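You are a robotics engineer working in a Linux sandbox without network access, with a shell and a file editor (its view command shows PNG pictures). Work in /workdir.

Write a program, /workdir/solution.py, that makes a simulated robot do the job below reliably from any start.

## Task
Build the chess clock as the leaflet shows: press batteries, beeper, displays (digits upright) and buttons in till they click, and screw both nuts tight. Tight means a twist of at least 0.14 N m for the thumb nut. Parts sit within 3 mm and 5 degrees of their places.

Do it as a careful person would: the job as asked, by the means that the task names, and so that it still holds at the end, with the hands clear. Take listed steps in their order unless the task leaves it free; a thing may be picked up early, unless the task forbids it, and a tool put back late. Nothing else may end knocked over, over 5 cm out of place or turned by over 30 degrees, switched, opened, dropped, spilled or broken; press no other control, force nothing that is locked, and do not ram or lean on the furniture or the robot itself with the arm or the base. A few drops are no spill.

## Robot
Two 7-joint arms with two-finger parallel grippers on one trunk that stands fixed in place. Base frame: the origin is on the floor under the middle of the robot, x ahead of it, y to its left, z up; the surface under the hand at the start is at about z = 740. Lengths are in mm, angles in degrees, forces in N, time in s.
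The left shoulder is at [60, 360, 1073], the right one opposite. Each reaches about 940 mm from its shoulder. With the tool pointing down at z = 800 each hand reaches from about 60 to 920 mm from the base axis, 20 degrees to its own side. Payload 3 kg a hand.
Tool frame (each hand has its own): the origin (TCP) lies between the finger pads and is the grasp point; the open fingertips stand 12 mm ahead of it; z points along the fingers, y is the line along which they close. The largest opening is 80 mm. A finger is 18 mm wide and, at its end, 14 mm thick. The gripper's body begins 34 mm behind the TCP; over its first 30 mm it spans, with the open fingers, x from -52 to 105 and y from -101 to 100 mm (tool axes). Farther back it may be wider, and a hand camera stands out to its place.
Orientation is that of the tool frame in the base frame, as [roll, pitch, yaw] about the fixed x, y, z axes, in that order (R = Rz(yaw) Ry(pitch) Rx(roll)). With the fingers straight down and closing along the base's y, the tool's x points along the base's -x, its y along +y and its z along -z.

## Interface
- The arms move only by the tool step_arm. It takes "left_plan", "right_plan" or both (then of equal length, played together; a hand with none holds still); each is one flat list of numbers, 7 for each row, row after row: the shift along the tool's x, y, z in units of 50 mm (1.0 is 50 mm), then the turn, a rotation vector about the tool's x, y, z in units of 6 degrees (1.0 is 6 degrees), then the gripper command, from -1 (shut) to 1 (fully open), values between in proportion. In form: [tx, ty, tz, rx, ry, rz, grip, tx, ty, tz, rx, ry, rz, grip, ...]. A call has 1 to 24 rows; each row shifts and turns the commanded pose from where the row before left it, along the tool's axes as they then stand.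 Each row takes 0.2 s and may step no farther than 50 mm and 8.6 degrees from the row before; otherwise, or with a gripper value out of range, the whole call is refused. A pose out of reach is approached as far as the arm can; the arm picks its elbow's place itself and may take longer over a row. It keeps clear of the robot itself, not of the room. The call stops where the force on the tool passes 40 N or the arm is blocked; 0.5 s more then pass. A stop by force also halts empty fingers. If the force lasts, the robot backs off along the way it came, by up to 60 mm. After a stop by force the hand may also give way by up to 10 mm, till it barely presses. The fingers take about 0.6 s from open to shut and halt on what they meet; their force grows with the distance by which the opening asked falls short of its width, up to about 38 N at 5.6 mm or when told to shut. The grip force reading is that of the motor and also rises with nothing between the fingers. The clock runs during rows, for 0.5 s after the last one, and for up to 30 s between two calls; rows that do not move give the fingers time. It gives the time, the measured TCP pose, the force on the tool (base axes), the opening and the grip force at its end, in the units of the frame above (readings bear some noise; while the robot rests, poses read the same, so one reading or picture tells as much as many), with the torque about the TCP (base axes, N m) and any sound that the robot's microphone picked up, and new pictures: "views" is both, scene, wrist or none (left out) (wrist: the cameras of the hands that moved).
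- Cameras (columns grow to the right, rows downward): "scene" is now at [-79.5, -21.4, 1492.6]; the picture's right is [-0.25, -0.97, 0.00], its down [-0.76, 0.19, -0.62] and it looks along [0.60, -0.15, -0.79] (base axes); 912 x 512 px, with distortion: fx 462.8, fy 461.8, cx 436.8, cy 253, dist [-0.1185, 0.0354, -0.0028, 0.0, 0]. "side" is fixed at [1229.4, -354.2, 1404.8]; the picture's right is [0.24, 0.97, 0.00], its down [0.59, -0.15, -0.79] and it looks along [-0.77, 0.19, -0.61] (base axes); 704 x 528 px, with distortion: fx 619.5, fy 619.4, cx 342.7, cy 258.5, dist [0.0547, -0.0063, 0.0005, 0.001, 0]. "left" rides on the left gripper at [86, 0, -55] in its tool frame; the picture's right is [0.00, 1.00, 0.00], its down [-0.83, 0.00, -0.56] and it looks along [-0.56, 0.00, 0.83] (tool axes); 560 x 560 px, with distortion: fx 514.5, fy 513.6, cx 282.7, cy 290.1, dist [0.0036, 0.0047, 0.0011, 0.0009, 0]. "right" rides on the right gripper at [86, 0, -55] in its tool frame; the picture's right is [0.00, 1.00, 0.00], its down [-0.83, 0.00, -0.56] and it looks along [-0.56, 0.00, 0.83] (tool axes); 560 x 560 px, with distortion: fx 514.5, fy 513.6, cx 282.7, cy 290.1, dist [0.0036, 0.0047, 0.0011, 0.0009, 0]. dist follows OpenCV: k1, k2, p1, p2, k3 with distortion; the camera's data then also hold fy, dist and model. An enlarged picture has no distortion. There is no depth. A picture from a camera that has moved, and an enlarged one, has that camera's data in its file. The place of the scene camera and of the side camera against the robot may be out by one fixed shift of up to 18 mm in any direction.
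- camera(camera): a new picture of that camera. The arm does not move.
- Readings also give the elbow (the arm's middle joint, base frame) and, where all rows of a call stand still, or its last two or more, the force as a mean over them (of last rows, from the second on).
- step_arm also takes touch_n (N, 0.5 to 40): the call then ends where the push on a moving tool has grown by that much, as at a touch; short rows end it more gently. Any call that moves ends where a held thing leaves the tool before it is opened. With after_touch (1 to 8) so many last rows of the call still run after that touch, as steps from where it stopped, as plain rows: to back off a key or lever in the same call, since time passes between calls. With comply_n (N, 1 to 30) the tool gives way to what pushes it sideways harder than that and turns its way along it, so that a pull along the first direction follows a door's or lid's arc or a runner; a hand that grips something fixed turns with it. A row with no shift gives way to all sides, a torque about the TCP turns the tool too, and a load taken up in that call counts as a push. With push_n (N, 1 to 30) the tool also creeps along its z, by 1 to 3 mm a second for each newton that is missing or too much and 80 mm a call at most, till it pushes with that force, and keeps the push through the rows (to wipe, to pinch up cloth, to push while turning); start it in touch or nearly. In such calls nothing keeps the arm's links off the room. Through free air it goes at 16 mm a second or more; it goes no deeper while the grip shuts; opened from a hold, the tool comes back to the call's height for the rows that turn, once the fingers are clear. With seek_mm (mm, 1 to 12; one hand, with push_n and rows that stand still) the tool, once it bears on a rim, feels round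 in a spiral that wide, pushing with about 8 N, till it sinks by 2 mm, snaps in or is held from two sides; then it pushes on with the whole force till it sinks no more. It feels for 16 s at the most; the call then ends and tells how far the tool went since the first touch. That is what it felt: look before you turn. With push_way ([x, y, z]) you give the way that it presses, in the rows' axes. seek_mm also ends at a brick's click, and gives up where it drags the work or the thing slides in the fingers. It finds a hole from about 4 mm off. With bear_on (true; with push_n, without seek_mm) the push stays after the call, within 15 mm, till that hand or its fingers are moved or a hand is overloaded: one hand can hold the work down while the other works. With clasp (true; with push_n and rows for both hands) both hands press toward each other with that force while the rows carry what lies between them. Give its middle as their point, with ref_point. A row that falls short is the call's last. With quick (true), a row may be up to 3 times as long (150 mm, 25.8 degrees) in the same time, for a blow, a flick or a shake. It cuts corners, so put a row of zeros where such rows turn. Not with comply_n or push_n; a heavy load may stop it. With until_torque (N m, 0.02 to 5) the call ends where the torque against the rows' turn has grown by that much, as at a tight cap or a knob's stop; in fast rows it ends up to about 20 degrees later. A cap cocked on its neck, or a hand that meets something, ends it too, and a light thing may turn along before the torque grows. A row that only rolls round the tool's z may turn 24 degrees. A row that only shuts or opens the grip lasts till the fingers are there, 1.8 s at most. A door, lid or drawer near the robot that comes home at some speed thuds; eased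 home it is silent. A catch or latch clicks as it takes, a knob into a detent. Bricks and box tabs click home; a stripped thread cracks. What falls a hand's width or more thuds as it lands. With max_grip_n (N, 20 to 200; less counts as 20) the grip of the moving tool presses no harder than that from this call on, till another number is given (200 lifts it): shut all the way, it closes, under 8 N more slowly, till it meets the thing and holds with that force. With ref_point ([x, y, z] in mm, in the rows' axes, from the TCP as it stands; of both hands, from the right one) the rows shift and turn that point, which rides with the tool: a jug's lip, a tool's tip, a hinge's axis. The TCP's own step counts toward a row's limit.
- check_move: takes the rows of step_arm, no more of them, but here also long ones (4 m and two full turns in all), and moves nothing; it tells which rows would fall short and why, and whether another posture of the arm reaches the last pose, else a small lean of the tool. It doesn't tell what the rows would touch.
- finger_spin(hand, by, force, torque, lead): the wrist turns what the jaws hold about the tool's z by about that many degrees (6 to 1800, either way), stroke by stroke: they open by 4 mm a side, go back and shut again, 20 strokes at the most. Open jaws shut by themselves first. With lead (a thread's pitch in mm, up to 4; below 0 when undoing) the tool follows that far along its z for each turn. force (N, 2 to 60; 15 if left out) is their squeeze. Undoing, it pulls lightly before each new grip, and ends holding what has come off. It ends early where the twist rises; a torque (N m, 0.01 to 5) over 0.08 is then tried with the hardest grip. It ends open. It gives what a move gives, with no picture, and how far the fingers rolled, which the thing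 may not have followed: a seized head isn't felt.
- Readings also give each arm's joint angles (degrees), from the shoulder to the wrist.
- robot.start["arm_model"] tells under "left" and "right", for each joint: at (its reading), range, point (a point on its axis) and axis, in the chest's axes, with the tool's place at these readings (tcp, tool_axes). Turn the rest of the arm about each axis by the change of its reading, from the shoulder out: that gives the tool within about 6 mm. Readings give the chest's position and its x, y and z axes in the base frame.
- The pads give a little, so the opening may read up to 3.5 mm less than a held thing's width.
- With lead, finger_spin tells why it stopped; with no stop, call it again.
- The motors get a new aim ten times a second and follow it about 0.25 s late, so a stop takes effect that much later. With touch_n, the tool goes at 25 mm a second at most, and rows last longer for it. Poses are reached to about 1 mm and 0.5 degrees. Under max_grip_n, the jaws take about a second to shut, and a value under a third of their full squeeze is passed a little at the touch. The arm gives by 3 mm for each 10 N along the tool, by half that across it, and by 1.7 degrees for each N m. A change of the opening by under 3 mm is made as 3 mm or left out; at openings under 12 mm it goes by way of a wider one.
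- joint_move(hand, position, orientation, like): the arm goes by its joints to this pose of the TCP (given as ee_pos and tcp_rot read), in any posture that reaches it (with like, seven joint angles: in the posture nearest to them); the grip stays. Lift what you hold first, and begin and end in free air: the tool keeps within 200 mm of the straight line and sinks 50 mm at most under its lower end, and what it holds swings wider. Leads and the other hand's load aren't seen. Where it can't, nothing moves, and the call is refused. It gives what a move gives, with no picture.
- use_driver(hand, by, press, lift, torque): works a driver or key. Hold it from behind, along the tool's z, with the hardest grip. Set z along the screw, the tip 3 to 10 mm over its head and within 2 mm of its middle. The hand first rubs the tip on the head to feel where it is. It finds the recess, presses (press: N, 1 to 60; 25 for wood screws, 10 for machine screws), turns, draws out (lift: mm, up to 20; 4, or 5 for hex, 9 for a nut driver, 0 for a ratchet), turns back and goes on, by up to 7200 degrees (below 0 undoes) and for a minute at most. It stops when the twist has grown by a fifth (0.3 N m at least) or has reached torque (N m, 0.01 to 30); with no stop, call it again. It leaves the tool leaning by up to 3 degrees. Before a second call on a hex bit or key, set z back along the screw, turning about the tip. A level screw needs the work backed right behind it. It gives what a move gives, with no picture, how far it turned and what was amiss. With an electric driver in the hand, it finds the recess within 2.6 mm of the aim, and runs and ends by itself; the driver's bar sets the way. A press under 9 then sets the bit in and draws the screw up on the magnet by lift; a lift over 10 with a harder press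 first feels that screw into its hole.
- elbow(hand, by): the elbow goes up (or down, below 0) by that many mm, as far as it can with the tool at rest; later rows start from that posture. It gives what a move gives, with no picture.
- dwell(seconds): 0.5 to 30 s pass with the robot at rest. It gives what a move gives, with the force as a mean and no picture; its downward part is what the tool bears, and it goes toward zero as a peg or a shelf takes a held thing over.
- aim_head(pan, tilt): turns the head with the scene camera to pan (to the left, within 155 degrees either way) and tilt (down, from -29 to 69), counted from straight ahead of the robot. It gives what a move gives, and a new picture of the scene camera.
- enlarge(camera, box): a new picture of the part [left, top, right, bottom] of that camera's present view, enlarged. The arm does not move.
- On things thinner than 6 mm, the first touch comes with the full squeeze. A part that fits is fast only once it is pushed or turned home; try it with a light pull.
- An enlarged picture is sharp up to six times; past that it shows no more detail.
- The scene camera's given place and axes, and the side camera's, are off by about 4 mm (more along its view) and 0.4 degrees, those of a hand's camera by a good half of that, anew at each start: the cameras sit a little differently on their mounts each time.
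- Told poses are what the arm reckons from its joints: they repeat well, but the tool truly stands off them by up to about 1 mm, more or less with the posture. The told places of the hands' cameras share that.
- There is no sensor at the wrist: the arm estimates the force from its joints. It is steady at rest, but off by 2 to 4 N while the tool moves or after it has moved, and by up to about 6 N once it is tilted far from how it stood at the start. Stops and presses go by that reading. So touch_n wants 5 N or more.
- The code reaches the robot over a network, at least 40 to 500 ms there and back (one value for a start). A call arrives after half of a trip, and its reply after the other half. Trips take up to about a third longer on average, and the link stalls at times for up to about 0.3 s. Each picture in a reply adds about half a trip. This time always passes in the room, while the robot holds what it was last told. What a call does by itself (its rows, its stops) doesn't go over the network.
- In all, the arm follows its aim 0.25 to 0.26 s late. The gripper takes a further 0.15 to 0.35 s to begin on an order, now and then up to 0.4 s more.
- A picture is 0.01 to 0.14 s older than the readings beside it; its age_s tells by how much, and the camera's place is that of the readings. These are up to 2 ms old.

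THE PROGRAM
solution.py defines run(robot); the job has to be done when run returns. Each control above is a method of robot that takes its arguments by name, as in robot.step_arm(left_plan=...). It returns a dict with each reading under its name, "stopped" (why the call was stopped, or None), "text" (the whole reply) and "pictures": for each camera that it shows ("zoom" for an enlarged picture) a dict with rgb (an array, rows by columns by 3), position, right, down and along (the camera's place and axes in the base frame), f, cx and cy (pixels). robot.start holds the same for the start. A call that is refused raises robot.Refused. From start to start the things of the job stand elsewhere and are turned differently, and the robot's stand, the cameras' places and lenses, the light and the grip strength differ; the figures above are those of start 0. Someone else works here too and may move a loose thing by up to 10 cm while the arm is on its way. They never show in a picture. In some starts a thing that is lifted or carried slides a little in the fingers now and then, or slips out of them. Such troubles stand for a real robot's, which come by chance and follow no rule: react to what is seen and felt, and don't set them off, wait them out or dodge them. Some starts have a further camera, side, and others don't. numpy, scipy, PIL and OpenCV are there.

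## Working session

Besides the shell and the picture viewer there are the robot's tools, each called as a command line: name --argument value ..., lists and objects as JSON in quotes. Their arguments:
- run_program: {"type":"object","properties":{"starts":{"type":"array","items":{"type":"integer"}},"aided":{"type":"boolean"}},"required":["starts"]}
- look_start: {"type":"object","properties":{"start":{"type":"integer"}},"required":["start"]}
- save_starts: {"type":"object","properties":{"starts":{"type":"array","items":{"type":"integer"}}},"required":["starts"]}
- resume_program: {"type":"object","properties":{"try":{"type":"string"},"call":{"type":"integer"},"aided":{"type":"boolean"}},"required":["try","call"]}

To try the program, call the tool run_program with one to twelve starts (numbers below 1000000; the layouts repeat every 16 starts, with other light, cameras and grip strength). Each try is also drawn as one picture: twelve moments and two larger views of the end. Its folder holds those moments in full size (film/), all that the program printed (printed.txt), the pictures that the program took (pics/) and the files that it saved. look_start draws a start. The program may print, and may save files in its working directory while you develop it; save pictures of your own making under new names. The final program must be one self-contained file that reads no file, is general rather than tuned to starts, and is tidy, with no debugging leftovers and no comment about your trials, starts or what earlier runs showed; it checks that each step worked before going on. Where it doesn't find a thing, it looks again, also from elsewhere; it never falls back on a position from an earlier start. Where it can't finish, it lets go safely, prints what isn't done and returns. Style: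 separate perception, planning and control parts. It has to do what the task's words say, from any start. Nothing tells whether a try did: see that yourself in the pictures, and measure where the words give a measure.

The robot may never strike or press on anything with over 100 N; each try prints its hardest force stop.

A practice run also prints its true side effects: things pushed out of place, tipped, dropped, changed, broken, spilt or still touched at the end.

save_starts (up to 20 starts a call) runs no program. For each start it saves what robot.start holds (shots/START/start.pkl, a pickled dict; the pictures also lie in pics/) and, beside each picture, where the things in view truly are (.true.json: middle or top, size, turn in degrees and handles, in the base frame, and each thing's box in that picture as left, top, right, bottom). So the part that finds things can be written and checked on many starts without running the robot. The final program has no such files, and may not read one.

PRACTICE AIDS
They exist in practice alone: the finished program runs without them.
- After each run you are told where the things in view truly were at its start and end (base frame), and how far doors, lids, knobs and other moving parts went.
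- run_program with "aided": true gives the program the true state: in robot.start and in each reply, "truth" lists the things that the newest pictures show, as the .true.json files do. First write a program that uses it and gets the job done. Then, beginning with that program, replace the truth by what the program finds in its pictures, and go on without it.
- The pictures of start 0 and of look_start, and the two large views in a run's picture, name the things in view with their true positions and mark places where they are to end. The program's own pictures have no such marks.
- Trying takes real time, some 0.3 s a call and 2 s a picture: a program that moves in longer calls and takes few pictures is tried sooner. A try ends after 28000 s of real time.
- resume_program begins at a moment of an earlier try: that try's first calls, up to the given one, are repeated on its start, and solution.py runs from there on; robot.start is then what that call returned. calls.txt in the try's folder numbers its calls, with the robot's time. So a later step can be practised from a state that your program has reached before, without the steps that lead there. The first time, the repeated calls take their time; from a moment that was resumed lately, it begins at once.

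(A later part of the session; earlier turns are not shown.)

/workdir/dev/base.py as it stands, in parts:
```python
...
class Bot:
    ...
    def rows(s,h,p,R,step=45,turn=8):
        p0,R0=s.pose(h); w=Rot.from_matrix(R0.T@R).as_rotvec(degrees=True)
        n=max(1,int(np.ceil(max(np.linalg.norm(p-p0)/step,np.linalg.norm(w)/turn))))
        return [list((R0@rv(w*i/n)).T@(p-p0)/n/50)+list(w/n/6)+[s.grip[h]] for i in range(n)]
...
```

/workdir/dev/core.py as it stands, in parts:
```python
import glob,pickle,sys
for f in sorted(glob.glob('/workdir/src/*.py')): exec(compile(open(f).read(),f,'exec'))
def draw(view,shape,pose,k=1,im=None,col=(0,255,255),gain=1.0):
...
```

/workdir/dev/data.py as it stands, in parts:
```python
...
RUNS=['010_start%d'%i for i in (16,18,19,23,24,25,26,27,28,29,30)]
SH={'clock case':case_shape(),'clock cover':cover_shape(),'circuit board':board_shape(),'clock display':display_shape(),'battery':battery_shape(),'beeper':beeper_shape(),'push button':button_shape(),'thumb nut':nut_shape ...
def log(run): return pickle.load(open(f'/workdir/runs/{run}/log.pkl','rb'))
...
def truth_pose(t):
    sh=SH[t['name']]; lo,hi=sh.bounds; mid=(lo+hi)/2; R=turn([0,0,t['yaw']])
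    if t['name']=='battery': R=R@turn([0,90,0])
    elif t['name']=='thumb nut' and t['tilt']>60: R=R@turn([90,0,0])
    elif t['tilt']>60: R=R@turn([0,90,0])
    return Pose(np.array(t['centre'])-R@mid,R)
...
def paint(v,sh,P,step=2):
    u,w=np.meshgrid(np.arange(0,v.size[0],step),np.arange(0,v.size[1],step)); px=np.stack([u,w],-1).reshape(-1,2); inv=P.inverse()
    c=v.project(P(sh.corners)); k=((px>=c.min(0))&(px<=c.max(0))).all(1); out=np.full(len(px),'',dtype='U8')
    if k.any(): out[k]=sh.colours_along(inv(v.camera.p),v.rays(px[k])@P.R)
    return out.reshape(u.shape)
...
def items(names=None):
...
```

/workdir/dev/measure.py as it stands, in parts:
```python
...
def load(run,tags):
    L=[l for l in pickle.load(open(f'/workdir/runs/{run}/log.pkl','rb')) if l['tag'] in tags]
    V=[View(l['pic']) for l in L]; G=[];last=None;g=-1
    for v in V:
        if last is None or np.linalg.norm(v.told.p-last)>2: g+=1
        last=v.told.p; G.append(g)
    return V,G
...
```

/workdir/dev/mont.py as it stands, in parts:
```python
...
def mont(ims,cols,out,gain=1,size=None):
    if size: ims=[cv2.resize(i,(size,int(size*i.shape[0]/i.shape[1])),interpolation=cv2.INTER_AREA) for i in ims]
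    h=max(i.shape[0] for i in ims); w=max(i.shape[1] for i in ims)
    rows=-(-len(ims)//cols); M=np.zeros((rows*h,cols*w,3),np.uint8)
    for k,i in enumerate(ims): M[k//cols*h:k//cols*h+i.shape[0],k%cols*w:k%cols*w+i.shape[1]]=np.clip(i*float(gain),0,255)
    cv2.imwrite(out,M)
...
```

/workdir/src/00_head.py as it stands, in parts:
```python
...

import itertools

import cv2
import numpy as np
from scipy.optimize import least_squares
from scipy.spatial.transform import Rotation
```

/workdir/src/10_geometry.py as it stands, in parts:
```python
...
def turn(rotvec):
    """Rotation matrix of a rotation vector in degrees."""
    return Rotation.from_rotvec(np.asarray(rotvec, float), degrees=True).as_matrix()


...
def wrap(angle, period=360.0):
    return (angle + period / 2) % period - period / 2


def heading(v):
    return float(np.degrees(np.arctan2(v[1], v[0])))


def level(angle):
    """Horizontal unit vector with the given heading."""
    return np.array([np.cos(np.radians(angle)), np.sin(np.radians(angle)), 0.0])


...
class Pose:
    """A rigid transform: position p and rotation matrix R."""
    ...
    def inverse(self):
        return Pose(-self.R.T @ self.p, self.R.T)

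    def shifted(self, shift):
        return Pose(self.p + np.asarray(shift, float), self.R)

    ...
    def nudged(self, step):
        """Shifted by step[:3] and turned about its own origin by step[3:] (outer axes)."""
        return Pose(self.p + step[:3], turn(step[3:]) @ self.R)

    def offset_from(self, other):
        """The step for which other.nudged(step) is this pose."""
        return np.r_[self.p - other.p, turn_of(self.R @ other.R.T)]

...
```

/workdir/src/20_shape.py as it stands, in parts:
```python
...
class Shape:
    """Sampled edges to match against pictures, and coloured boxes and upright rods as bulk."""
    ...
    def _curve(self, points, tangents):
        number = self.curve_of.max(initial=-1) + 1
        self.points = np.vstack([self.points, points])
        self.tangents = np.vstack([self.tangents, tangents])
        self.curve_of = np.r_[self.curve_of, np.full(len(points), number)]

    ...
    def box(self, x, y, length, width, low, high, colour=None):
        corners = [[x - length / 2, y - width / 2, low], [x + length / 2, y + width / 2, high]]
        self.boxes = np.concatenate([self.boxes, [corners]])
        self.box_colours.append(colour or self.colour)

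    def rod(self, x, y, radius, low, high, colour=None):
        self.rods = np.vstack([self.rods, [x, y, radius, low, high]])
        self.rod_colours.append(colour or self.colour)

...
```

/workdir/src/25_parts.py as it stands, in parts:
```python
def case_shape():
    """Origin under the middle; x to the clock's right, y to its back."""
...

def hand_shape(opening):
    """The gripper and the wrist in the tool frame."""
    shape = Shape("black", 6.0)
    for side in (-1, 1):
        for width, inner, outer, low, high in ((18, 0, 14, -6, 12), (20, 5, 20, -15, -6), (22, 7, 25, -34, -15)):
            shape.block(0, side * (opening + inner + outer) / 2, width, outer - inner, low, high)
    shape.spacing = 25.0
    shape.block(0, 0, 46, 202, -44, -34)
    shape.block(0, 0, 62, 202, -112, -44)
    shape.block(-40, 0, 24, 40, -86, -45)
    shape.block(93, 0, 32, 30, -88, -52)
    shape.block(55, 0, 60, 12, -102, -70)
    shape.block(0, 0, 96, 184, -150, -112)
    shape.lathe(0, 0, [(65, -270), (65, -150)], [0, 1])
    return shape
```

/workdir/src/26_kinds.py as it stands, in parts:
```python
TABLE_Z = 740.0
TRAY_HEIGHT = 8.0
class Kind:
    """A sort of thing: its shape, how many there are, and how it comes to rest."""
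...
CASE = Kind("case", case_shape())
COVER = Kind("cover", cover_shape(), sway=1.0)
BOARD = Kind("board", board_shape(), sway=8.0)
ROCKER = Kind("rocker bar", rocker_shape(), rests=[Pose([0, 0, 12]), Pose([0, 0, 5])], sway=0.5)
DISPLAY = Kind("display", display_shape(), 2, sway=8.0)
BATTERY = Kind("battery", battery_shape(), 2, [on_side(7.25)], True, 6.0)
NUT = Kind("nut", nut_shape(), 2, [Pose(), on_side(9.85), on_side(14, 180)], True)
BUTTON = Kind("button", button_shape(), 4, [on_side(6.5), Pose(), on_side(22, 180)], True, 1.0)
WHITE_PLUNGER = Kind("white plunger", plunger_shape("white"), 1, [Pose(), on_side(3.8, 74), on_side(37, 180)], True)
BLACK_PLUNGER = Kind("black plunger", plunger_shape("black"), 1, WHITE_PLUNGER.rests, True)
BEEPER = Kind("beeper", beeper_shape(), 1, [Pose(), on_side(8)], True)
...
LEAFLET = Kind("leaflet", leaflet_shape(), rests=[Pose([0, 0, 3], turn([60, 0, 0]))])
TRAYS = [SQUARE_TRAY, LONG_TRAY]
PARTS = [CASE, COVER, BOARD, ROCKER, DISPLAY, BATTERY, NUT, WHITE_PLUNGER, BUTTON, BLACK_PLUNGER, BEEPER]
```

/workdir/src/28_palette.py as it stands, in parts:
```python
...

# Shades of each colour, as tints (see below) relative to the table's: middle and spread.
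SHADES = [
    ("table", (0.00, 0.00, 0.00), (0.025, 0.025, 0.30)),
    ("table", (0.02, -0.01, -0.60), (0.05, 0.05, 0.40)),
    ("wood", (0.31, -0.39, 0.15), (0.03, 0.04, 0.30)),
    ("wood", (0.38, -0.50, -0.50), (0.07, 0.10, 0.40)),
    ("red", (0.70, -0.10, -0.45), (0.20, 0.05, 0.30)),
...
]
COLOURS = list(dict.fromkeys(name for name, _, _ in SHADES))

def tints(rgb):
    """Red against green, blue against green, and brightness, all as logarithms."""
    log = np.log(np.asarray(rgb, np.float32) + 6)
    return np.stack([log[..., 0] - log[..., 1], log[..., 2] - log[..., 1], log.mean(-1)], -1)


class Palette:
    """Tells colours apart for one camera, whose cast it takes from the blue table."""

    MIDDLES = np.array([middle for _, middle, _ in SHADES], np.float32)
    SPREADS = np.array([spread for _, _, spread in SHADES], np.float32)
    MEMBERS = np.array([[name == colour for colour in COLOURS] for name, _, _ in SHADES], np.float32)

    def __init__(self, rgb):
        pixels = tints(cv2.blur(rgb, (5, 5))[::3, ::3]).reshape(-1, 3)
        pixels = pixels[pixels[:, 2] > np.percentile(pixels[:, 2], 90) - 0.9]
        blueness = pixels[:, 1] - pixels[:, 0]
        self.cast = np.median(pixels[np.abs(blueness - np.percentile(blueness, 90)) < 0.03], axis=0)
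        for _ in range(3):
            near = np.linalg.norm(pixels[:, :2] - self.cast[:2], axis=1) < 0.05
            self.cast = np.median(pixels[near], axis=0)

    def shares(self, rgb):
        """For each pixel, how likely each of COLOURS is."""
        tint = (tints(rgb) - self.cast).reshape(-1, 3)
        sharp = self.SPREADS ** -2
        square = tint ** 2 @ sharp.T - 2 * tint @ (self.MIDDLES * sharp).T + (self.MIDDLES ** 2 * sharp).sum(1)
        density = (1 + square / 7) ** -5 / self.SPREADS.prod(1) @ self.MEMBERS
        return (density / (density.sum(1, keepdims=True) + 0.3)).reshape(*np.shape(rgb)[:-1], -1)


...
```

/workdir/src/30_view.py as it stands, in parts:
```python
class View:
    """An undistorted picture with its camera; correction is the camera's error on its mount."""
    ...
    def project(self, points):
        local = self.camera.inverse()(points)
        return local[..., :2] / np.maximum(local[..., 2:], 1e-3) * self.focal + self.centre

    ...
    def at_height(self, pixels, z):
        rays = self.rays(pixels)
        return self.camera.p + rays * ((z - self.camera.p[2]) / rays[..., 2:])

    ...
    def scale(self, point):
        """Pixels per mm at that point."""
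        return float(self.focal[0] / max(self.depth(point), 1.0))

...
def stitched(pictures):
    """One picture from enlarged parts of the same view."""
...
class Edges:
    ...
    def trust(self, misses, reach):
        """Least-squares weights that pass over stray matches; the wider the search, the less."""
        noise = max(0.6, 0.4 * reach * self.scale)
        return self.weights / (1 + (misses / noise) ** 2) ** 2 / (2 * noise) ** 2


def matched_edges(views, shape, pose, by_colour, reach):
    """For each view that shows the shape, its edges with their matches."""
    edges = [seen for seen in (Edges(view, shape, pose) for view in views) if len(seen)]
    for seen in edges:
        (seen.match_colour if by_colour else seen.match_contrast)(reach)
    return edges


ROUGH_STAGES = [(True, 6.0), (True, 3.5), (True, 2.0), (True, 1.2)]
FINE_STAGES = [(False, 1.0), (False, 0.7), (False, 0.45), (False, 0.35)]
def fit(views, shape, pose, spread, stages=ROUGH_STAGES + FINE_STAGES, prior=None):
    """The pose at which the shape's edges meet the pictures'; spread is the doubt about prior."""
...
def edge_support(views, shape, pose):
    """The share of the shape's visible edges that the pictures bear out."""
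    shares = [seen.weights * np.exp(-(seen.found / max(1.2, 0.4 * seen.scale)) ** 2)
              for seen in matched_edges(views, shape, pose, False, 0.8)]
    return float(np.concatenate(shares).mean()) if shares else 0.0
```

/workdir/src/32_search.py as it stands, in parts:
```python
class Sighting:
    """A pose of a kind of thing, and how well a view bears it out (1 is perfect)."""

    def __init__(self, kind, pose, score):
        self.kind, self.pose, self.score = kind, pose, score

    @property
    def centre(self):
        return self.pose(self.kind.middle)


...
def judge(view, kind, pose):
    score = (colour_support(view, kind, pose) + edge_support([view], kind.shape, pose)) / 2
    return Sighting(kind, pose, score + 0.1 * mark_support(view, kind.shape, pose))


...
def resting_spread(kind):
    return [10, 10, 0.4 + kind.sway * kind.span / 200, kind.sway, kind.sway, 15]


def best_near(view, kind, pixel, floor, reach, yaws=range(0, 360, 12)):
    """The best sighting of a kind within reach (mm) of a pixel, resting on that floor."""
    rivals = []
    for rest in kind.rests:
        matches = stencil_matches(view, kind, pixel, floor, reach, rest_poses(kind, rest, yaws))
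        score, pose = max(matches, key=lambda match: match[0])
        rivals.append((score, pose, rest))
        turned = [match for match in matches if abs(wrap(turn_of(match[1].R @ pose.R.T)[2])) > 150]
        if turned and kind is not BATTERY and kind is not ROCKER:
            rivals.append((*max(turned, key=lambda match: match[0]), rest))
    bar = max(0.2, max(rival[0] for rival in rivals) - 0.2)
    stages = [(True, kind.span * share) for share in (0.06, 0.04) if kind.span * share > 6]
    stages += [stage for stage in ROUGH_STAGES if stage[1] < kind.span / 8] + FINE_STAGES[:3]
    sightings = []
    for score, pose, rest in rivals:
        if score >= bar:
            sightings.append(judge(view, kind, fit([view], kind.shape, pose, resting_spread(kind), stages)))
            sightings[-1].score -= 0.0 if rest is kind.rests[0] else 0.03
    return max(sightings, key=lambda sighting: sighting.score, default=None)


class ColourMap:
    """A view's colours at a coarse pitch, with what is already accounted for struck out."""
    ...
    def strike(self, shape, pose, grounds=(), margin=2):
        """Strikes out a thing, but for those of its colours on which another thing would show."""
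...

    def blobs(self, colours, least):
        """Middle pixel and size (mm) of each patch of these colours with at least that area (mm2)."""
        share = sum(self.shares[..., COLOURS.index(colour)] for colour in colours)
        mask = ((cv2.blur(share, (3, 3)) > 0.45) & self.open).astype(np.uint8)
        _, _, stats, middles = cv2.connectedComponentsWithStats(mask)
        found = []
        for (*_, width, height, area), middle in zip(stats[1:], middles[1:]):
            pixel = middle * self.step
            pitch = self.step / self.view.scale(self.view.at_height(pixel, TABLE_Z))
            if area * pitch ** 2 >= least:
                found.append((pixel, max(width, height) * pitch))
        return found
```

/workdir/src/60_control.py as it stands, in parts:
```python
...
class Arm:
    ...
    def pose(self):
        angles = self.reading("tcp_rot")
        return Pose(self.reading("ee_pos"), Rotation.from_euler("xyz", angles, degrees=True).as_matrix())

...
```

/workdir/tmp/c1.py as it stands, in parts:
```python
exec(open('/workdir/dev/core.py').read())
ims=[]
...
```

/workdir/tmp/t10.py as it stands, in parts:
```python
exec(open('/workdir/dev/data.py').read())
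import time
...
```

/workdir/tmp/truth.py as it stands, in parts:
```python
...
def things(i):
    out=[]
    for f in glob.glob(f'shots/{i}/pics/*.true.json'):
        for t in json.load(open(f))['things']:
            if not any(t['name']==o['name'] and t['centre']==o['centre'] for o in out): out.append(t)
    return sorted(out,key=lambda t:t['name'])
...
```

```bash
cd /workdir && cat >> tmp/t10.py <<'EOF'
    pickle.dump([(s.kind.name,s.pose.p,s.pose.R,s.score) for s in found]+[('hull',hull,0,0)],open(f'tmp/f{run[-2:]}.pkl','wb'))
EOF
python3 tmp/t10.py 11 >/dev/null
cat > tmp/t11.py <<'EOF'
exec(open('/workdir/dev/data.py').read())
KN={k.name:k for k in TRAYS+PARTS+[LEAFLET]}; D={c:[] for c in COLOURS}; rng=np.random.default_rng(0)
def add(c,F,n=250):
    if len(F)>15: D[c].append(F[rng.choice(len(F),n)])
for run in RUNS:
    L=log(run); v=View(stitched([l['pic'] for l in L if l['tag']=='tile'])); f=pickle.load(open(f'tmp/f{run[-2:]}.pkl','rb')); hull=f.pop()[1]
    F=tints(v.smooth)-v.palette.cast; lab=np.full(F.shape[:2],'',dtype='U8'); m=np.zeros(F.shape[:2],'u1'); cv2.fillConvexPoly(m,v.project(np.c_[hull[:,0],np.full(len(hull),740)]).astype('i4'),1); m=cv2.erode(m,np.ones((41,41),'u1')); lab[(m>0)&(v.rgb.sum(2)>0)]='table'
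    own=np.zeros(F.shape[:2],int)-1
    for i,(n,p,R,sc) in enumerate(f):
        nm=paint(v,KN[n].shape,Pose(p,R),1); nm[(nm!='')&(sc<.52)]='any'; lab=np.where(nm!='',nm,lab); own[nm!='']=i
    if f[0][3]<.5: lab[(lab=='table')&(np.abs(F[...,:2]).max(-1)>.1)]=''
    for c in COLOURS:
        m=cv2.erode(((lab==c)&(v.rgb.sum(2)>0)).astype('u1'),np.ones((3,3) if c not in('table','wood') else (7,7),'u1'))>0
        if c in('table','wood'):
            add(c,F[m],2000); near=cv2.dilate((own>2).astype('u1'),np.ones((25,25),'u1'))>0; add(c,F[m&near],1500)
        else:
            for i in np.unique(own[m]): add(c,F[m&(own==i)],300 if f[i][0] not in('case','board','cover') or KN[f[i][0]].shape.colour==c else 60)
for run,h,t,V in items():
    sh=SH[t['name']]; P=max([fit(V,sh,truth_pose({**t,'yaw':t['yaw']+f}),[10,10,2,5,5,10]) for f in ((0,180) if t['tilt']>60 else (0,))],key=lambda P:edge_support(V,sh,P))
    if edge_support(V,sh,P)<.55: continue
    for v in V:
        nm=paint(v,sh,P,2); F=(tints(v.smooth)-v.palette.cast)[::2,::2]; e=2*int(.25*v.scale(P.p))+3
        for c in np.unique(nm):
            if c in COLOURS: add(c,F[cv2.erode((nm==c).astype('u1'),np.ones((e,e),'u1'))>0],200 if c==sh.colour else 80)
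        d=cv2.distanceTransform((nm=='').astype('u1'),2,3)*2/v.scale(P.p); ring=(d>1)&(d<8); sh_=v.palette.shares(v.smooth[::2,::2][ring]).mean(0)
        if sh_[0]>.75 and sh_[1]<.03: add('table',F[ring],200)
        if sh_[1]>.7 and sh_[0]<.03: add('wood',F[ring],400)
D={c:np.vstack(l) for c,l in D.items()}; pickle.dump(D,open('tmp/pix.pkl','wb')); print({c:len(x) for c,x in D.items()})
EOF
python3 tmp/t11.py
cat > tmp/t12.py <<'EOF'
exec(open('/workdir/dev/data.py').read())
D=pickle.load(open('tmp/pix.pkl','rb')); NC=dict(table=3,wood=3,red=3,green=3,glass=2,black=3,orange=2,brass=3,cream=3,white=3); rows=[]
for c,X in D.items():
    X=X[::max(1,len(X)//15000)]; k=NC[c]; q=np.argsort(X[:,2]); mu=np.array([np.median(X[s],0) for s in np.array_split(q,k)]); sd=np.tile(X.std(0),(k,1)); w=np.ones(k)/k
    for it in range(60):
        d2=(((X[:,None]-mu)/sd)**2).sum(2); p=w*(1+d2/7)**-5/sd.prod(1); r=p/(p.sum(1,keepdims=True)+.05); u=r*10/(7+d2)
        mu=(u.T@X)/u.sum(0)[:,None]; sd=np.sqrt(np.einsum('nk,nkd->kd',u,(X[:,None]-mu)**2)/r.sum(0)[:,None]+np.array([.012,.012,.12])**2); w=r.sum(0)/r.sum(); w=(w+.15)/(w+.15).sum()
    for i in np.argsort(-mu[:,2]): rows.append(f'    ("{c}", {w[i]:.2f}, ({mu[i,0]:.3f}, {mu[i,1]:.3f}, {mu[i,2]:.2f}), ({sd[i,0]:.3f}, {sd[i,1]:.3f}, {sd[i,2]:.2f})),')
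s=open('src/28_palette.py').read(); a=s.index('SHADES = [')+11; b=s.index(']\nCOLOURS'); s=s[:a]+'\n'.join(rows)+'\n'+s[b:]
s=s.replace("for name, _, _ in SHADES))","for name, *_ in SHADES))").replace("for _, middle, _ in","for _, _, middle, _ in").replace("for _, _, spread in","for *_, spread in").replace("[[name == colour for colour in COLOURS] for name, _, _ in SHADES]","[[weight * (name == colour) for colour in COLOURS] for name, weight, *_ in SHADES]").replace("table's: middle and spread","table's: weight, middle, spread")
open('src/28_palette.py','w').write(s); print('\n'.join(rows)); exec(s)
P=Palette.__new__(Palette); P.cast=np.array([-.13,.07,4.6])
print('      ',' '.join(f'{c:>6}' for c in COLOURS))
for c,X in D.items():
    t=X+P.cast; g=t[:,2]-(t[:,0]+t[:,1])/3; rgb=np.exp(np.c_[g+t[:,0],g,g+t[:,1]])-6; print(f'{c:6}',' '.join(f'{x:6.2f}' for x in P.shares(rgb).mean(0)))
EOF
python3 tmp/t12.py; python3 tmp/t10.py 11
```

```text
{'table': 64700, 'wood': 52500, 'red': 9800, 'green': 4900, 'glass': 13500, 'black': 25280, 'orange': 13400, 'brass': 11500, 'cream': 23000, 'white': 16840}
    ("table", 0.38, (0.004, -0.002, -0.04), (0.019, 0.016, 0.21)),
    ("table", 0.38, (0.004, -0.002, -0.04), (0.019, 0.016, 0.21)),
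    ("table", 0.23, (0.009, -0.009, -0.35), (0.024, 0.018, 0.36)),
    ("wood", 0.44, (0.342, -0.456, 0.09), (0.020, 0.027, 0.18)),
    ("wood", 0.39, (0.311, -0.396, 0.08), (0.018, 0.029, 0.27)),
    ("wood", 0.17, (0.360, -0.489, -0.72), (0.040, 0.074, 0.44)),
    ("red", 0.28, (0.643, -0.110, -0.41), (0.166, 0.020, 0.29)),
    ("red", 0.40, (1.053, -0.092, -0.64), (0.107, 0.020, 0.21)),
    ("red", 0.33, (1.107, -0.038, -1.49), (0.379, 0.058, 0.39)),
    ("green", 0.20, (-0.224, -0.383, -0.25), (0.122, 0.078, 0.28)),
    ("green", 0.35, (-0.656, -0.614, -0.71), (0.102, 0.048, 0.19)),
    ("green", 0.44, (-0.904, -0.694, -0.89), (0.053, 0.026, 0.18)),
    ("glass", 0.46, (0.109, -0.259, 0.27), (0.016, 0.029, 0.18)),
    ("glass", 0.54, (0.098, -0.279, 0.12), (0.016, 0.018, 0.23)),
    ("black", 0.45, (0.167, -0.111, -0.90), (0.028, 0.024, 0.30)),
    ("black", 0.21, (0.262, -0.268, -1.37), (0.127, 0.118, 0.37)),
    ("black", 0.33, (0.016, -0.002, -1.57), (0.048, 0.037, 0.30)),
    ("orange", 0.38, (0.555, -0.871, -0.16), (0.037, 0.191, 0.29)),
    ("orange", 0.62, (0.623, -1.532, -0.56), (0.023, 0.243, 0.29)),
    ("brass", 0.49, (0.415, -1.109, -0.35), (0.024, 0.100, 0.31)),
    ("brass", 0.27, (0.240, -0.904, -0.87), (0.034, 0.162, 0.19)),
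    ("brass", 0.24, (0.449, -1.316, -1.03), (0.059, 0.120, 0.30)),
    ("cream", 0.47, (0.209, -0.257, 0.38), (0.015, 0.020, 0.22)),
    ("cream", 0.36, (0.210, -0.266, 0.22), (0.017, 0.021, 0.25)),
    ("cream", 0.18, (0.165, -0.214, -0.39), (0.053, 0.063, 0.27)),
    ("white", 0.65, (0.181, -0.162, 0.45), (0.016, 0.016, 0.22)),
    ("white", 0.17, (0.206, -0.183, -0.21), (0.078, 0.061, 0.27)),
    ("white", 0.18, (0.297, -0.340, -0.37), (0.019, 0.030, 0.17)),
        table   wood    red  green  glass  black orange  brass  cream  white
table    0.97   0.00   0.00   0.00   0.00   0.02   0.00   0.00   0.00   0.00
wood     0.00   0.93   0.00   0.00   0.00   0.01   0.00   0.00   0.00   0.05
red      0.00   0.00   0.95   0.00   0.00   0.01   0.00   0.00   0.00   0.01
green    0.00   0.01   0.00   0.96   0.00   0.00   0.00   0.00   0.00   0.00
glass    0.00   0.00   0.00   0.00   0.96   0.00   0.00   0.00   0.01   0.03
black    0.02   0.02   0.03   0.00   0.00   0.86   0.00   0.00   0.02   0.01
orange   0.00   0.02   0.00   0.00   0.00   0.00   0.95   0.01   0.00   0.00
brass    0.00   0.01   0.00   0.00   0.00   0.00   0.03   0.94   0.00   0.00
cream    0.00   0.01   0.00   0.00   0.00   0.01   0.00   0.00   0.92   0.05
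white    0.00   0.02   0.02   0.00   0.00   0.02   0.00   0.00   0.05   0.88
16 12s leaf 0.20; square .55,[0.43] long t .75,[0.35] case .72,[0.43] cover .81,[0.22] board .77!12, rocker .86,[0.56] displa .83,.81, batter .83,.83, nut .87!481,.85,[0.34] white  .80,[0.43] button .81,.74,.72,.70,[0.52] black  .78,[0.49] beeper .82,[0.44]
18 12s leaf 0.24; square .70,[0.43] long t .77,[0.41] case .78,[0.48] cover .79,[0.25] board .60, rocker .82,[0.51] displa .90,.88, batter .87,.85, nut .87,.85!547,[0.22] white  .82,[0.39] button .85,.68,.64,.64,[0.47] black  .79,[0.49] beeper .84,[0.46]Traceback (most recent call last):
  File "/workdir/tmp/t10.py", line 10, in <module>
    S=[best_near(w,LEAFLET,px,740,100,range(-125,-54,7)) for px,sz in cw.blobs(['white','cream'],15000) if ins(w.at_height(px,870))]; lf=max([s for s in S if s],key=lambda s:s.score)
                                                                                                                                         ~~~^^^^^^^^^^^^^^^^^^^^^^^^^^^^^^^^^^^^^^^^^^
ValueError: max() iterable argument is empty
```

```bash
cd /workdir && cat > tmp/t13.py <<'EOF'
exec(open('/workdir/dev/data.py').read())
COL=np.array([(200,120,60),(60,130,170),(0,0,200),(0,160,0),(140,255,160),(30,30,30),(0,130,255),(0,230,230),(255,120,255),(255,255,255)],float)
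ims=[]
for run in (RUNS[0],RUNS[6],RUNS[9]):
    L=log(run); v=View(stitched([l['pic'] for l in L if l['tag']=='tile'])); w=View(L[0]['pic'],None,v.palette)
    ims+=[w.rgb[:400,100:800,::-1]*1.2,(w.palette.shares(w.smooth)@COL)[:400,100:800]]
    print([(p.round(),round(s)) for p,s in ColourMap(w,3).blobs(['white','cream'],15000)])
mont(ims,2,'tmp/a.png')
EOF
python3 tmp/t13.py
```

```text
[(array([113.,  95.]), 1010), (array([415.,  16.]), 694), (array([696., 215.]), 1554), (array([861.,   3.]), 533), (array([ 55., 277.]), 204), (array([ 75., 472.]), 275)]
[(array([ 79., 195.]), 1311), (array([648., 247.]), 1497)]
[(array([ 85., 209.]), 1322), (array([666., 229.]), 1527), (array([320., 412.]), 235)]
```

View /workdir/tmp/a.png

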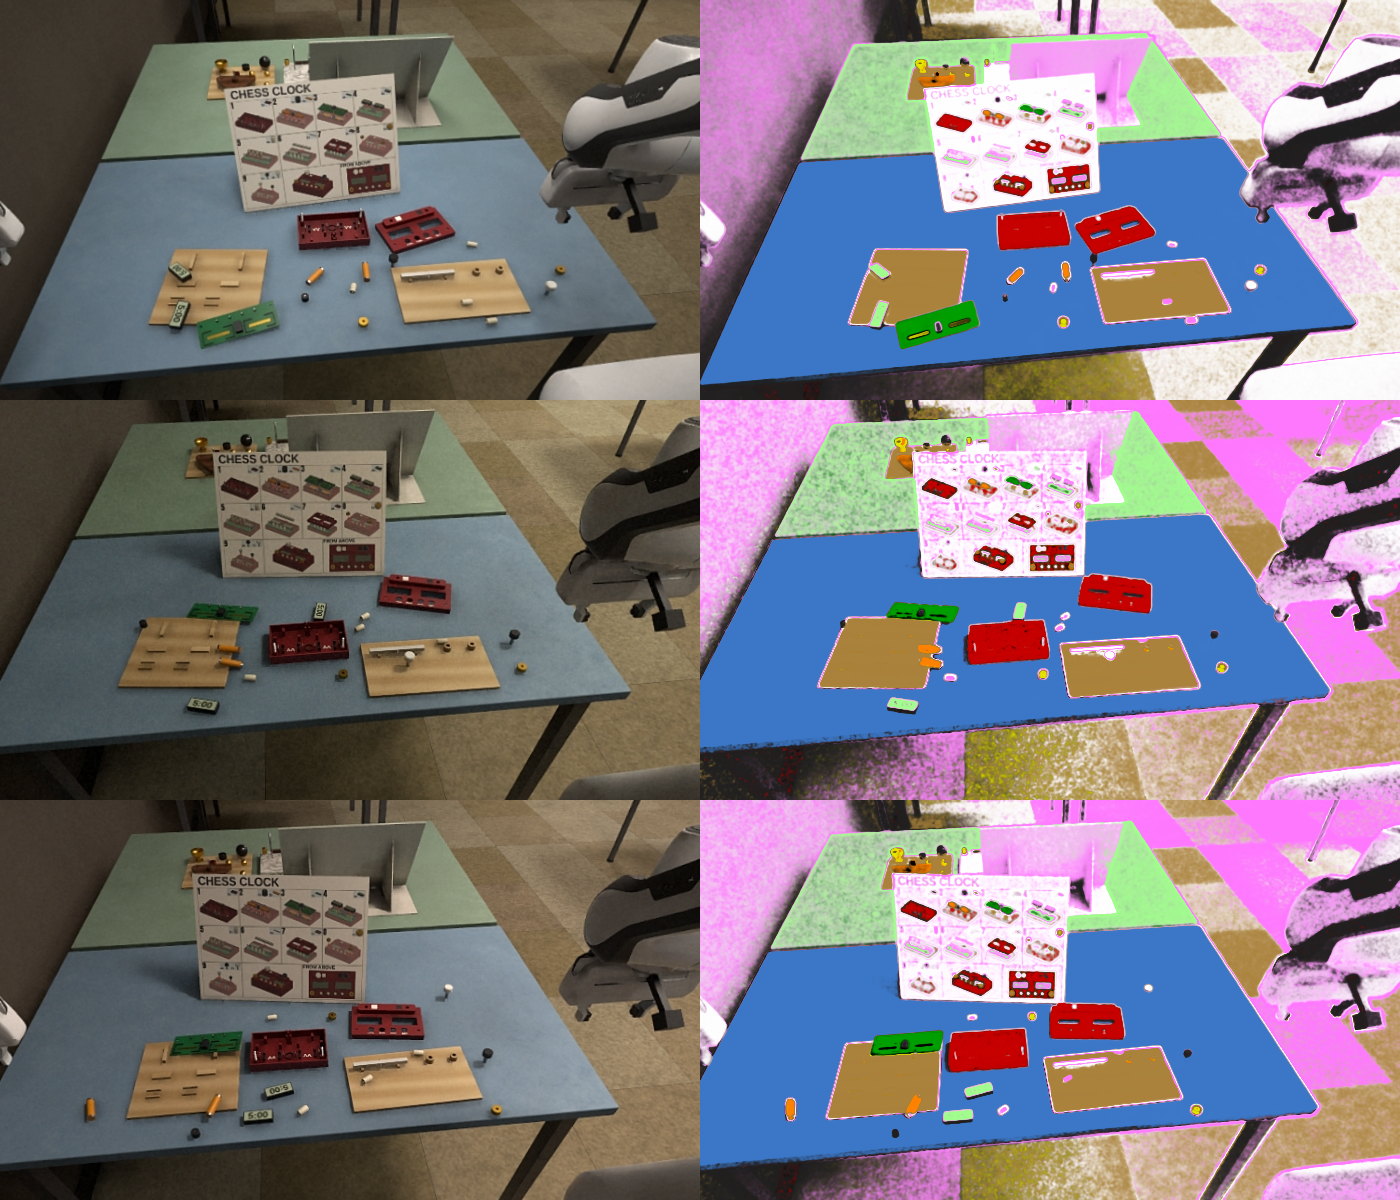

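```bash
cd /workdir && python3 - <<'EOF'
s=open('src/00_head.py').read().replace("import itertools\n","import functools\nimport itertools\n").replace("from scipy.optimize import least_squares\n","")
open('src/00_head.py','w').write(s)
s=open('dev/core.py').read().replace("import glob,pickle,sys","import glob,pickle,sys\nfrom scipy.optimize import least_squares"); open('dev/core.py','w').write(s)
s=open('src/28_palette.py').read()
s=s.replace('''    ("table", 0.38, (0.004, -0.002, -0.04), (0.019, 0.016, 0.21)),
    ("table", 0.38, (0.004, -0.002, -0.04), (0.019, 0.016, 0.21)),
''','''    ("table", 0.77, (0.004, -0.002, -0.04), (0.019, 0.016, 0.21)),
''')
open('src/28_palette.py','w').write(s)
s=open('src/20_shape.py').read()
s=s.replace('''    @property
    def bounds(self):''','''    def include(self, other, pose):
        """Adds another shape at a pose that is square to this one's axes, or nearly so."""
        for number in np.unique(other.curve_of):
            self._curve(pose(other.points[other.curve_of == number]),
                        other.tangents[other.curve_of == number] @ pose.R.T)
        boxes = list(zip(other.boxes, other.box_colours))
        for (x, y, radius, low, high), colour in zip(other.rods, other.rod_colours):
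            if pose.tilt < 10:
                self.rod(*pose([x, y, 0])[:2], radius, low + pose.p[2], high + pose.p[2], colour)
            else:
                boxes.append((np.array([[x, y, low], [x, y, high]]) + np.outer([-0.8, 0.8], [radius, radius, 0]), colour))
        for corners, colour in boxes:
            middle, size = pose(corners.mean(0)), np.abs(pose.R.round()) @ (corners[1] - corners[0])
            self.box(*middle[:2], *size[:2], middle[2] - size[2] / 2, middle[2] + size[2] / 2, colour)
        if pose.tilt < 10:
            self.flanks += [(*pose([x, y, 0])[:2], (r0, z0 + pose.p[2]), (r1, z1 + pose.p[2]))
                            for x, y, (r0, z0), (r1, z1) in other.flanks]

    @functools.cached_property
    def probes(self):
        """Points on the edges and corners, for measuring gaps."""
        corners = [list(itertools.product(*box.T)) for box in self.boxes]
        rims = [[x, y, z] + radius * level(angle) for x, y, radius, *heights in self.rods
                for z in heights for angle in range(0, 360, 45)]
        return np.vstack([self.points[::2], *corners, *rims])

    @functools.cached_property
    def bounds(self):''')
open('src/20_shape.py','w').write(s)
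s=open('src/25_parts.py').read()
s=s.replace("def hand_shape(opening):","@functools.cache\ndef hand_shape(opening):").replace('    shape = Shape("black", 6.0)','    shape = Shape("black", 2.5)').replace("shape.spacing = 25.0","shape.spacing = 10.0")
open('src/25_parts.py','w').write(s)
EOF
cat > src/27_slots.py <<'EOF'
class Slot:
    """A part's place in the case's frame, and the part whose features hold it there."""

    def __init__(self, name, kind, place, base, rot=None):
        self.name, self.kind, self.base = name, kind, base
        self.pose = Pose(place, rot)


SIDES = (("left", -1), ("right", 1))
SLOTS = [
    Slot("beeper", BEEPER, [0, -14, 6], CASE),
    *(Slot(f"{name} battery", BATTERY, [side * 40, -14, 14], CASE, turn([0, 90, 0])) for name, side in SIDES),
    Slot("board", BOARD, [0, -14, 23], CASE),
    *(Slot(f"{name} display", DISPLAY, [side * 42, -2, 25], BOARD) for name, side in SIDES),
    *(Slot(f"button {number}", BUTTON, [x, -32, 25], BOARD) for number, x in enumerate((-39, -13, 13, 39), 1)),
    Slot("rocker bar", ROCKER, [0, 34, 29.8], CASE),
    Slot("cover", COVER, [0, 0, 26], BOARD),
    *(Slot(f"{name} nut", NUT, [side * 73, -32, 41], COVER) for name, side in SIDES),
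    Slot("white plunger", WHITE_PLUNGER, [-50, 34, 35], COVER),
    Slot("black plunger", BLACK_PLUNGER, [50, 34, 35], COVER),
]


EOF
cat > src/34_calibrate.py <<'EOF'
def calibrate(views, targets, doubt):
    """A camera's error on its mount, known to doubt (mm), and the poses of what it sees.

    Each target is a shape, its rough pose and the spread of that pose.
    """
    spreads = [[doubt] * 3 + [0.4] * 3] + [[0.2] * 3 + [0.04] * 3] * len(views)
    spreads += [spread for _, _, spread in targets]
    firmness = np.array(spreads, float).ravel() ** -2
    state, first_target = np.zeros((len(spreads), 6)), 1 + len(views)
    start = views[0].told.inverse() @ views[0].camera

    def arrange():
        correction = start.nudged(state[0])
        for view, error in zip(views, state[1:]):
            view.camera = view.told.nudged(error) @ correction
        return correction, [pose.nudged(step) for (_, pose, _), step in zip(targets, state[first_target:])]

    for by_colour, reach in ROUGH_STAGES + FINE_STAGES:
        matches = [(index, seen) for index, pose in enumerate(arrange()[1])
                   for seen in matched_edges(views, targets[index][0], pose, by_colour, reach)]
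        for _ in range(3):
            poses = arrange()[1]
            matrix, pull = np.diag(firmness), -firmness * state.ravel()
            for index, seen in matches:
                misses, camera = seen.misses(poses[index]), seen.view.camera
                slopes = np.zeros((len(seen), *state.shape))
                slopes[:, first_target + index] = seen.slopes(poses[index])
                shift = -slopes[:, first_target + index, :3]
                swing = np.radians(np.cross(poses[index](seen.points) - camera.p, shift))
                slopes[:, 0] = np.c_[shift @ seen.view.told.R, swing @ seen.view.told.R]
                slopes[:, 1 + views.index(seen.view)] = np.c_[shift, swing]
                slopes = slopes.reshape(len(seen), -1)
                weighted = slopes.T * seen.trust(misses, reach)
                matrix += weighted @ slopes
                pull -= weighted @ misses
            state += np.linalg.solve(matrix, pull).reshape(state.shape)
    return arrange()


EOF
cat > src/36_world.py <<'EOF'
class Thing:
    """Something on the table; doubt is how far (mm) its pose may be out."""

    def __init__(self, kind, pose, doubt=2.0):
        self.kind, self.pose, self.doubt = kind, pose, doubt

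    @property
    def centre(self):
        return self.pose(self.kind.middle)

    @property
    def outline(self):
        return self.pose(self.kind.shape.corners)

    @property
    def screen(self):
        return self.kind.shape, self.pose

    def distance(self, points):
        return self.kind.shape.distance(self.pose.inverse()(np.atleast_2d(points)))


class World:
    """What is known of the table: its outline, the things on it and how far the clock is built."""

    LEAST_SCORE = 0.5

    def __init__(self):
        self.outline = None
        self.things = []
        self.clock = Thing(CASE, Pose())    # its kind grows with each part that goes in
        self.seated = {}                    # slot: the part's pose in the case's frame

    def of_kind(self, *kinds):
        return [thing for thing in self.things if thing.kind in kinds]

    def others(self, *skipped):
        return [thing for thing in self.things if thing not in skipped]

    def still_loose(self, kind):
        return kind.count - sum(slot.kind is kind for slot in self.seated)

    def seat(self, slot, pose):
        """Takes a part into the clock's shape."""
        self.seated[slot] = pose
        shape = case_shape()
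        for done, place in self.seated.items():
            shape.include(done.kind.shape, place)
        self.clock.kind = Kind("clock", shape)

    def inside_by(self, point):
        """How far within the table's edge a point lies."""
        return cv2.pointPolygonTest(self.outline, (float(point[0]), float(point[1])), True)

    def floor_under(self, point):
        probe = [point[0], point[1], TABLE_Z + TRAY_HEIGHT / 2]
        on_tray = any(tray.distance(probe)[0] < 0 for tray in self.of_kind(*TRAYS))
        return TABLE_Z + TRAY_HEIGHT * on_tray

    def find_table(self, view):
        colours = ColourMap(view, 3.0)
        blue = (colours.shares[..., COLOURS.index("table")] > 0.5).astype(np.uint8)
        _, labels, stats, _ = cv2.connectedComponentsWithStats(
            cv2.morphologyEx(blue, cv2.MORPH_OPEN, np.ones((3, 3), np.uint8)))
        points = view.at_height(colours.pixels[labels == 1 + stats[1:, 4].argmax()], TABLE_Z)
        self.outline = cv2.convexHull(points[:, :2].astype(np.float32))[:, 0]

    def table_map(self, view, pitch, known=()):
        """A colour map of the table alone, without the view's screens and the known things."""
        colours = ColourMap(view, pitch)
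        points = view.at_height(colours.pixels, TABLE_Z + 5)
        for a, b in zip(self.outline, np.roll(self.outline, -1, axis=0)):
            colours.open &= (points[..., :2] - a) @ [a[1] - b[1], b[0] - a[0]] >= 0
        for shape, pose in view.screens:
            colours.strike(shape, pose, margin=5)
        for thing in known:
            strike_thing(colours, thing)
        return colours

    def find_leaflet(self, view):
        blobs = self.table_map(view, 3.0).blobs(["white"], 12000)
        sightings = [best_near(view, LEAFLET, pixel, TABLE_Z, 220, range(-132, -47, 6)) for pixel, _ in blobs]
        return best_of(sightings, 1, 0.4)

    def find(self, colours, kind, count):
        """The best sightings of a kind among what the colour map leaves open."""
        sightings = []
        for pixel, size in colours.blobs([kind.shape.colour], 0.06 * kind.span ** 2 / (1 + 2 * (kind is ROCKER))):
            floor = self.floor_under(colours.view.at_height(pixel, TABLE_Z + 15))
            reach = max(0.3 * kind.span, min(size / 2, kind.span) - 0.2 * kind.span)
            sightings.append(best_near(colours.view, kind, pixel, floor, reach))
        return best_of(sightings, count, self.LEAST_SCORE - 0.1 * (kind.span > 150))

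    def survey(self, wide, close):
        """Finds everything anew in a wide and a close picture of the whole table."""
        self.find_table(wide)
        self.things = [Thing(LEAFLET, found.pose, 8.0) for found in self.find_leaflet(wide)]
        colours = self.table_map(close, 1.3, self.things)
        for kind in [*TRAYS, self.clock.kind, *PARTS]:
            for found in self.find(colours, kind, self.still_loose(kind)):
                thing = self.clock if kind is self.clock.kind else Thing(kind, found.pose)
                thing.pose, thing.doubt = found.pose, 2.0
                self.things.append(thing)
                strike_thing(colours, thing)

    def sight(self, view, thing, reach):
        """The thing's best sighting near where it is believed to be, if that is good enough."""
        kind = thing.kind
        rivals = [judge(view, kind, fit([view], kind.shape, thing.pose, resting_spread(kind), stages_for(kind)))]
        if reach:
            floors = {self.floor_under(thing.centre + 12 * level(angle)) for angle in range(0, 360, 90)}
            rivals += [best_near(view, kind, view.project(thing.centre), floor, reach) for floor in floors]
        return next(iter(best_of(rivals, 1, self.LEAST_SCORE)), None)

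    def strangers(self, view, point, radius):
        """Whether something that is not accounted for shows near a point."""
        colours = self.table_map(view, 1.0)
        for thing in self.others(*self.of_kind(*TRAYS)):
            colours.strike(*thing.screen, margin=int(3 + 2 * thing.doubt))
        blobs = [blob for name in ("red", "green", "glass", "orange", "brass", "cream", "white")
                 for blob in colours.blobs([name], 90, solid=True)]
        return any(np.linalg.norm(view.at_height(pixel, point[2]) - point) < radius for pixel, _ in blobs)


def strike_thing(colours, thing):
    if thing.kind is LEAFLET:
        colours.strike(*thing.screen, margin=6)
    else:
        colours.strike(*thing.screen, ("wood", "red", "green") if thing.kind.span > 150 else ())


def best_of(sightings, count, least):
    """The best so many of the sightings that are good enough and lie apart."""
    kept = []
    for sighting in sorted(filter(None, sightings), key=lambda sighting: -sighting.score):
        apart = all(np.linalg.norm(sighting.centre - other.centre) > 11 for other in kept)
        if sighting.score >= least and apart:
            kept.append(sighting)
    return kept[:count]


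EOF
python3 - <<'EOF'
s=open('/workdir/src/32_search.py').read()
s=s.replace('''    stages = [(True, kind.span * share) for share in (0.06, 0.04) if kind.span * share > 6]
    stages += [stage for stage in ROUGH_STAGES if stage[1] < kind.span / 8] + FINE_STAGES[:3]
''','')
s=s.replace("sightings.append(judge(view, kind, fit([view], kind.shape, pose, resting_spread(kind), stages)))","pose = fit([view], kind.shape, pose, resting_spread(kind), stages_for(kind))\n            sightings.append(judge(view, kind, pose))")
s=s.replace('''def best_near(''','''def stages_for(kind):
    """Matching stages that begin with a reach to suit the kind's size."""
    wide = [(True, kind.span * share) for share in (0.06, 0.04) if kind.span * share > 6]
    return wide + [stage for stage in ROUGH_STAGES if stage[1] < kind.span / 7] + FINE_STAGES[:3]


def best_near(''')
s=s.replace("def blobs(self, colours, least):","def blobs(self, colours, least, solid=False):").replace('''        _, _, stats, middles''','''        if solid:
            mask = cv2.morphologyEx(mask, cv2.MORPH_OPEN, np.ones((7, 7), np.uint8))
        _, _, stats, middles''')
open('/workdir/src/32_search.py','w').write(s)
s=open('/workdir/src/26_kinds.py').read().replace("PARTS = [CASE, COVER","PARTS = [COVER"); open('/workdir/src/26_kinds.py','w').write(s)
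EOF
cat > tmp/t10.py <<'EOF'
exec(open('/workdir/dev/data.py').read())
import time
sys.path.insert(0,'tmp'); from truth import things
CAL=pickle.load(open('/workdir/tmp/cal.pkl','rb'))
NM={'case':'clock case','cover':'clock cover','board':'circuit board','display':'clock display','button':'push button','nut':'thumb nut'}
for run in [RUNS[int(i)] for i in sys.argv[1:]] or RUNS:
    t0=time.time(); L=log(run); w=View(L[0]['pic']); v=View(stitched([l['pic'] for l in L if l['tag']=='tile']),None,w.palette); T=things(int(run[-2:])%16)
    W=World(); W.survey(w,v); c=max((CAL[run,h] for h in('left','right')),key=lambda c:c[3]); P=Pose(c[1],c[2]); off=P.p-W.clock.pose.p
    v.camera=v.camera.shifted(off)
    cor,_=calibrate([v],[(CASE.shape,P,[.2,.2,.2,.05,.05,.05])]+[(t.kind.shape,t.pose.shifted(off),[10,10,.3,.1,.1,3]) for t in W.of_kind(COVER,*TRAYS)],12)
    v.camera=v.told@cor; w.camera=w.told@cor; W.survey(w,v); out=''
    for kind in [LEAFLET,*TRAYS,CASE,*PARTS]:
        l=W.of_kind(kind); out+=f' {kind.name[:4]}'+('' if len(l)==kind.count else ' MISSING')
        for t in l:
            tt=min([x for x in T if x['name']==NM.get(kind.name,kind.name)],key=lambda x:np.linalg.norm(t.centre-x['centre']),default=None)
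            if tt:
                d=np.linalg.norm(t.centre-tt['centre']); ax=t.pose.R[:,2 if kind.round else 0]; dy=wrap(heading(ax)-tt['yaw'],180 if kind in(BATTERY,ROCKER) else 360)
                out+=f' {d:.0f}'+(f'y{dy:.0f}' if abs(ax[2])<.5 and abs(dy)>5 else '')
    print(run[-2:],f'{time.time()-t0:.0f}s',cor.offset_from(Pose()).round(1),out)
EOF
python3 tmp/t10.py
```

```text
16 13s [ 0.7  8.4 12.2  0.3  0.2 -0.3]  leaf squa long case 1 cove 1 boar 2 rock 1 disp 2 4 batt 1 1 nut 475 1 whit 1 butt 1 1 1 1y179 blac 1 beep 1
18 12s [ 2.1  1.9 14.6  0.3 -0.1 -0.1]  leaf squa long case 2 cove 1 boar 8 rock 1 disp 1 1 batt 1 1 nut 0 541 whit 1 butt 1 1 1y180 2y-178 blac 1 beep 1
19 12s [ 0.6  9.   7.3  0.1 -0.  -0.3]  leaf squa long case 2 cove 2 boar 2 rock 2 disp 2 9 batt 1 2 nut 389 2 whit 2 butt 1 1 1 2y-179 blac 11 beep 2
23 12s [ 5.  -0.4  4.1 -0.   0.3  0. ]  leaf squa long case 1 cove 1 boar 3 rock 1 disp 1 3 batt 2 3 nut 105 1 whit 1 butt 1 1 1 1 blac 1 beep 1
24 10s [ 7.8  9.1  9.1  0.3  0.1 -0.1]  leaf squa long case 1 cove 1 boar 8 rock 1 disp 10 1 batt 1 1 nut 0 116 whit 1 butt 1 1y-178 1y179 2y179 blac 1 beep 1
25 12s [ 8.5 13.3 13.7  0.3  0.5  0.1]  leaf squa long case 2 cove 1 boar 14 rock 1 disp 2 1 batt 2 1 nut 1y91 169 whit 1 butt 2 3 1y177 2y180 blac 1 beep 2
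26 13s [ 6.8  7.2 16.5  0.2  0.   0.2]  leaf squa long case 1 cove 1 boar 1 rock 1 disp 2 2 batt 2 9y-7 nut 378 1 whit 1 butt 1 0y-179 2y-178 1y-179 blac 1 beep 1
27 11s [-0.9 24.9 11.6  0.8  0.  -0.1]  leaf squa long case 1 cove 3 boar 6 rock 1 disp 9 5 batt 3 4 nut 169 5y-163 whit 3 butt 2y-179 2y-179 1y-177 1y-180 blac 8 beep 1
28 10s [ 0.6 17.6  4.5  0.4  0.1 -0.1]  leaf squa long case 2 cove 3 boar 16 rock 2 disp 3 4 batt 1 2 nut 3 220 whit 1 butt 2 2 2 1y176 blac 2 beep 3
29 12s [-13.6   6.1   9.7  -0.2   0.1   0.3]  leaf squa long case 2 cove 4 boar 2 rock 2 disp 1 2 batt 1 1 nut 3 435 whit 3 butt 1 2 1 5y174 blac 3 beep 2
30 12s [-4.9  1.1  5.1  0.4 -0.1  0.1]  leaf squa long case 1 cove 2 boar 2 rock 1 disp 2 2 batt 2 1 nut 204 1 whit 1 butt 1 1 2y11 1 blac 1 beep 1
```

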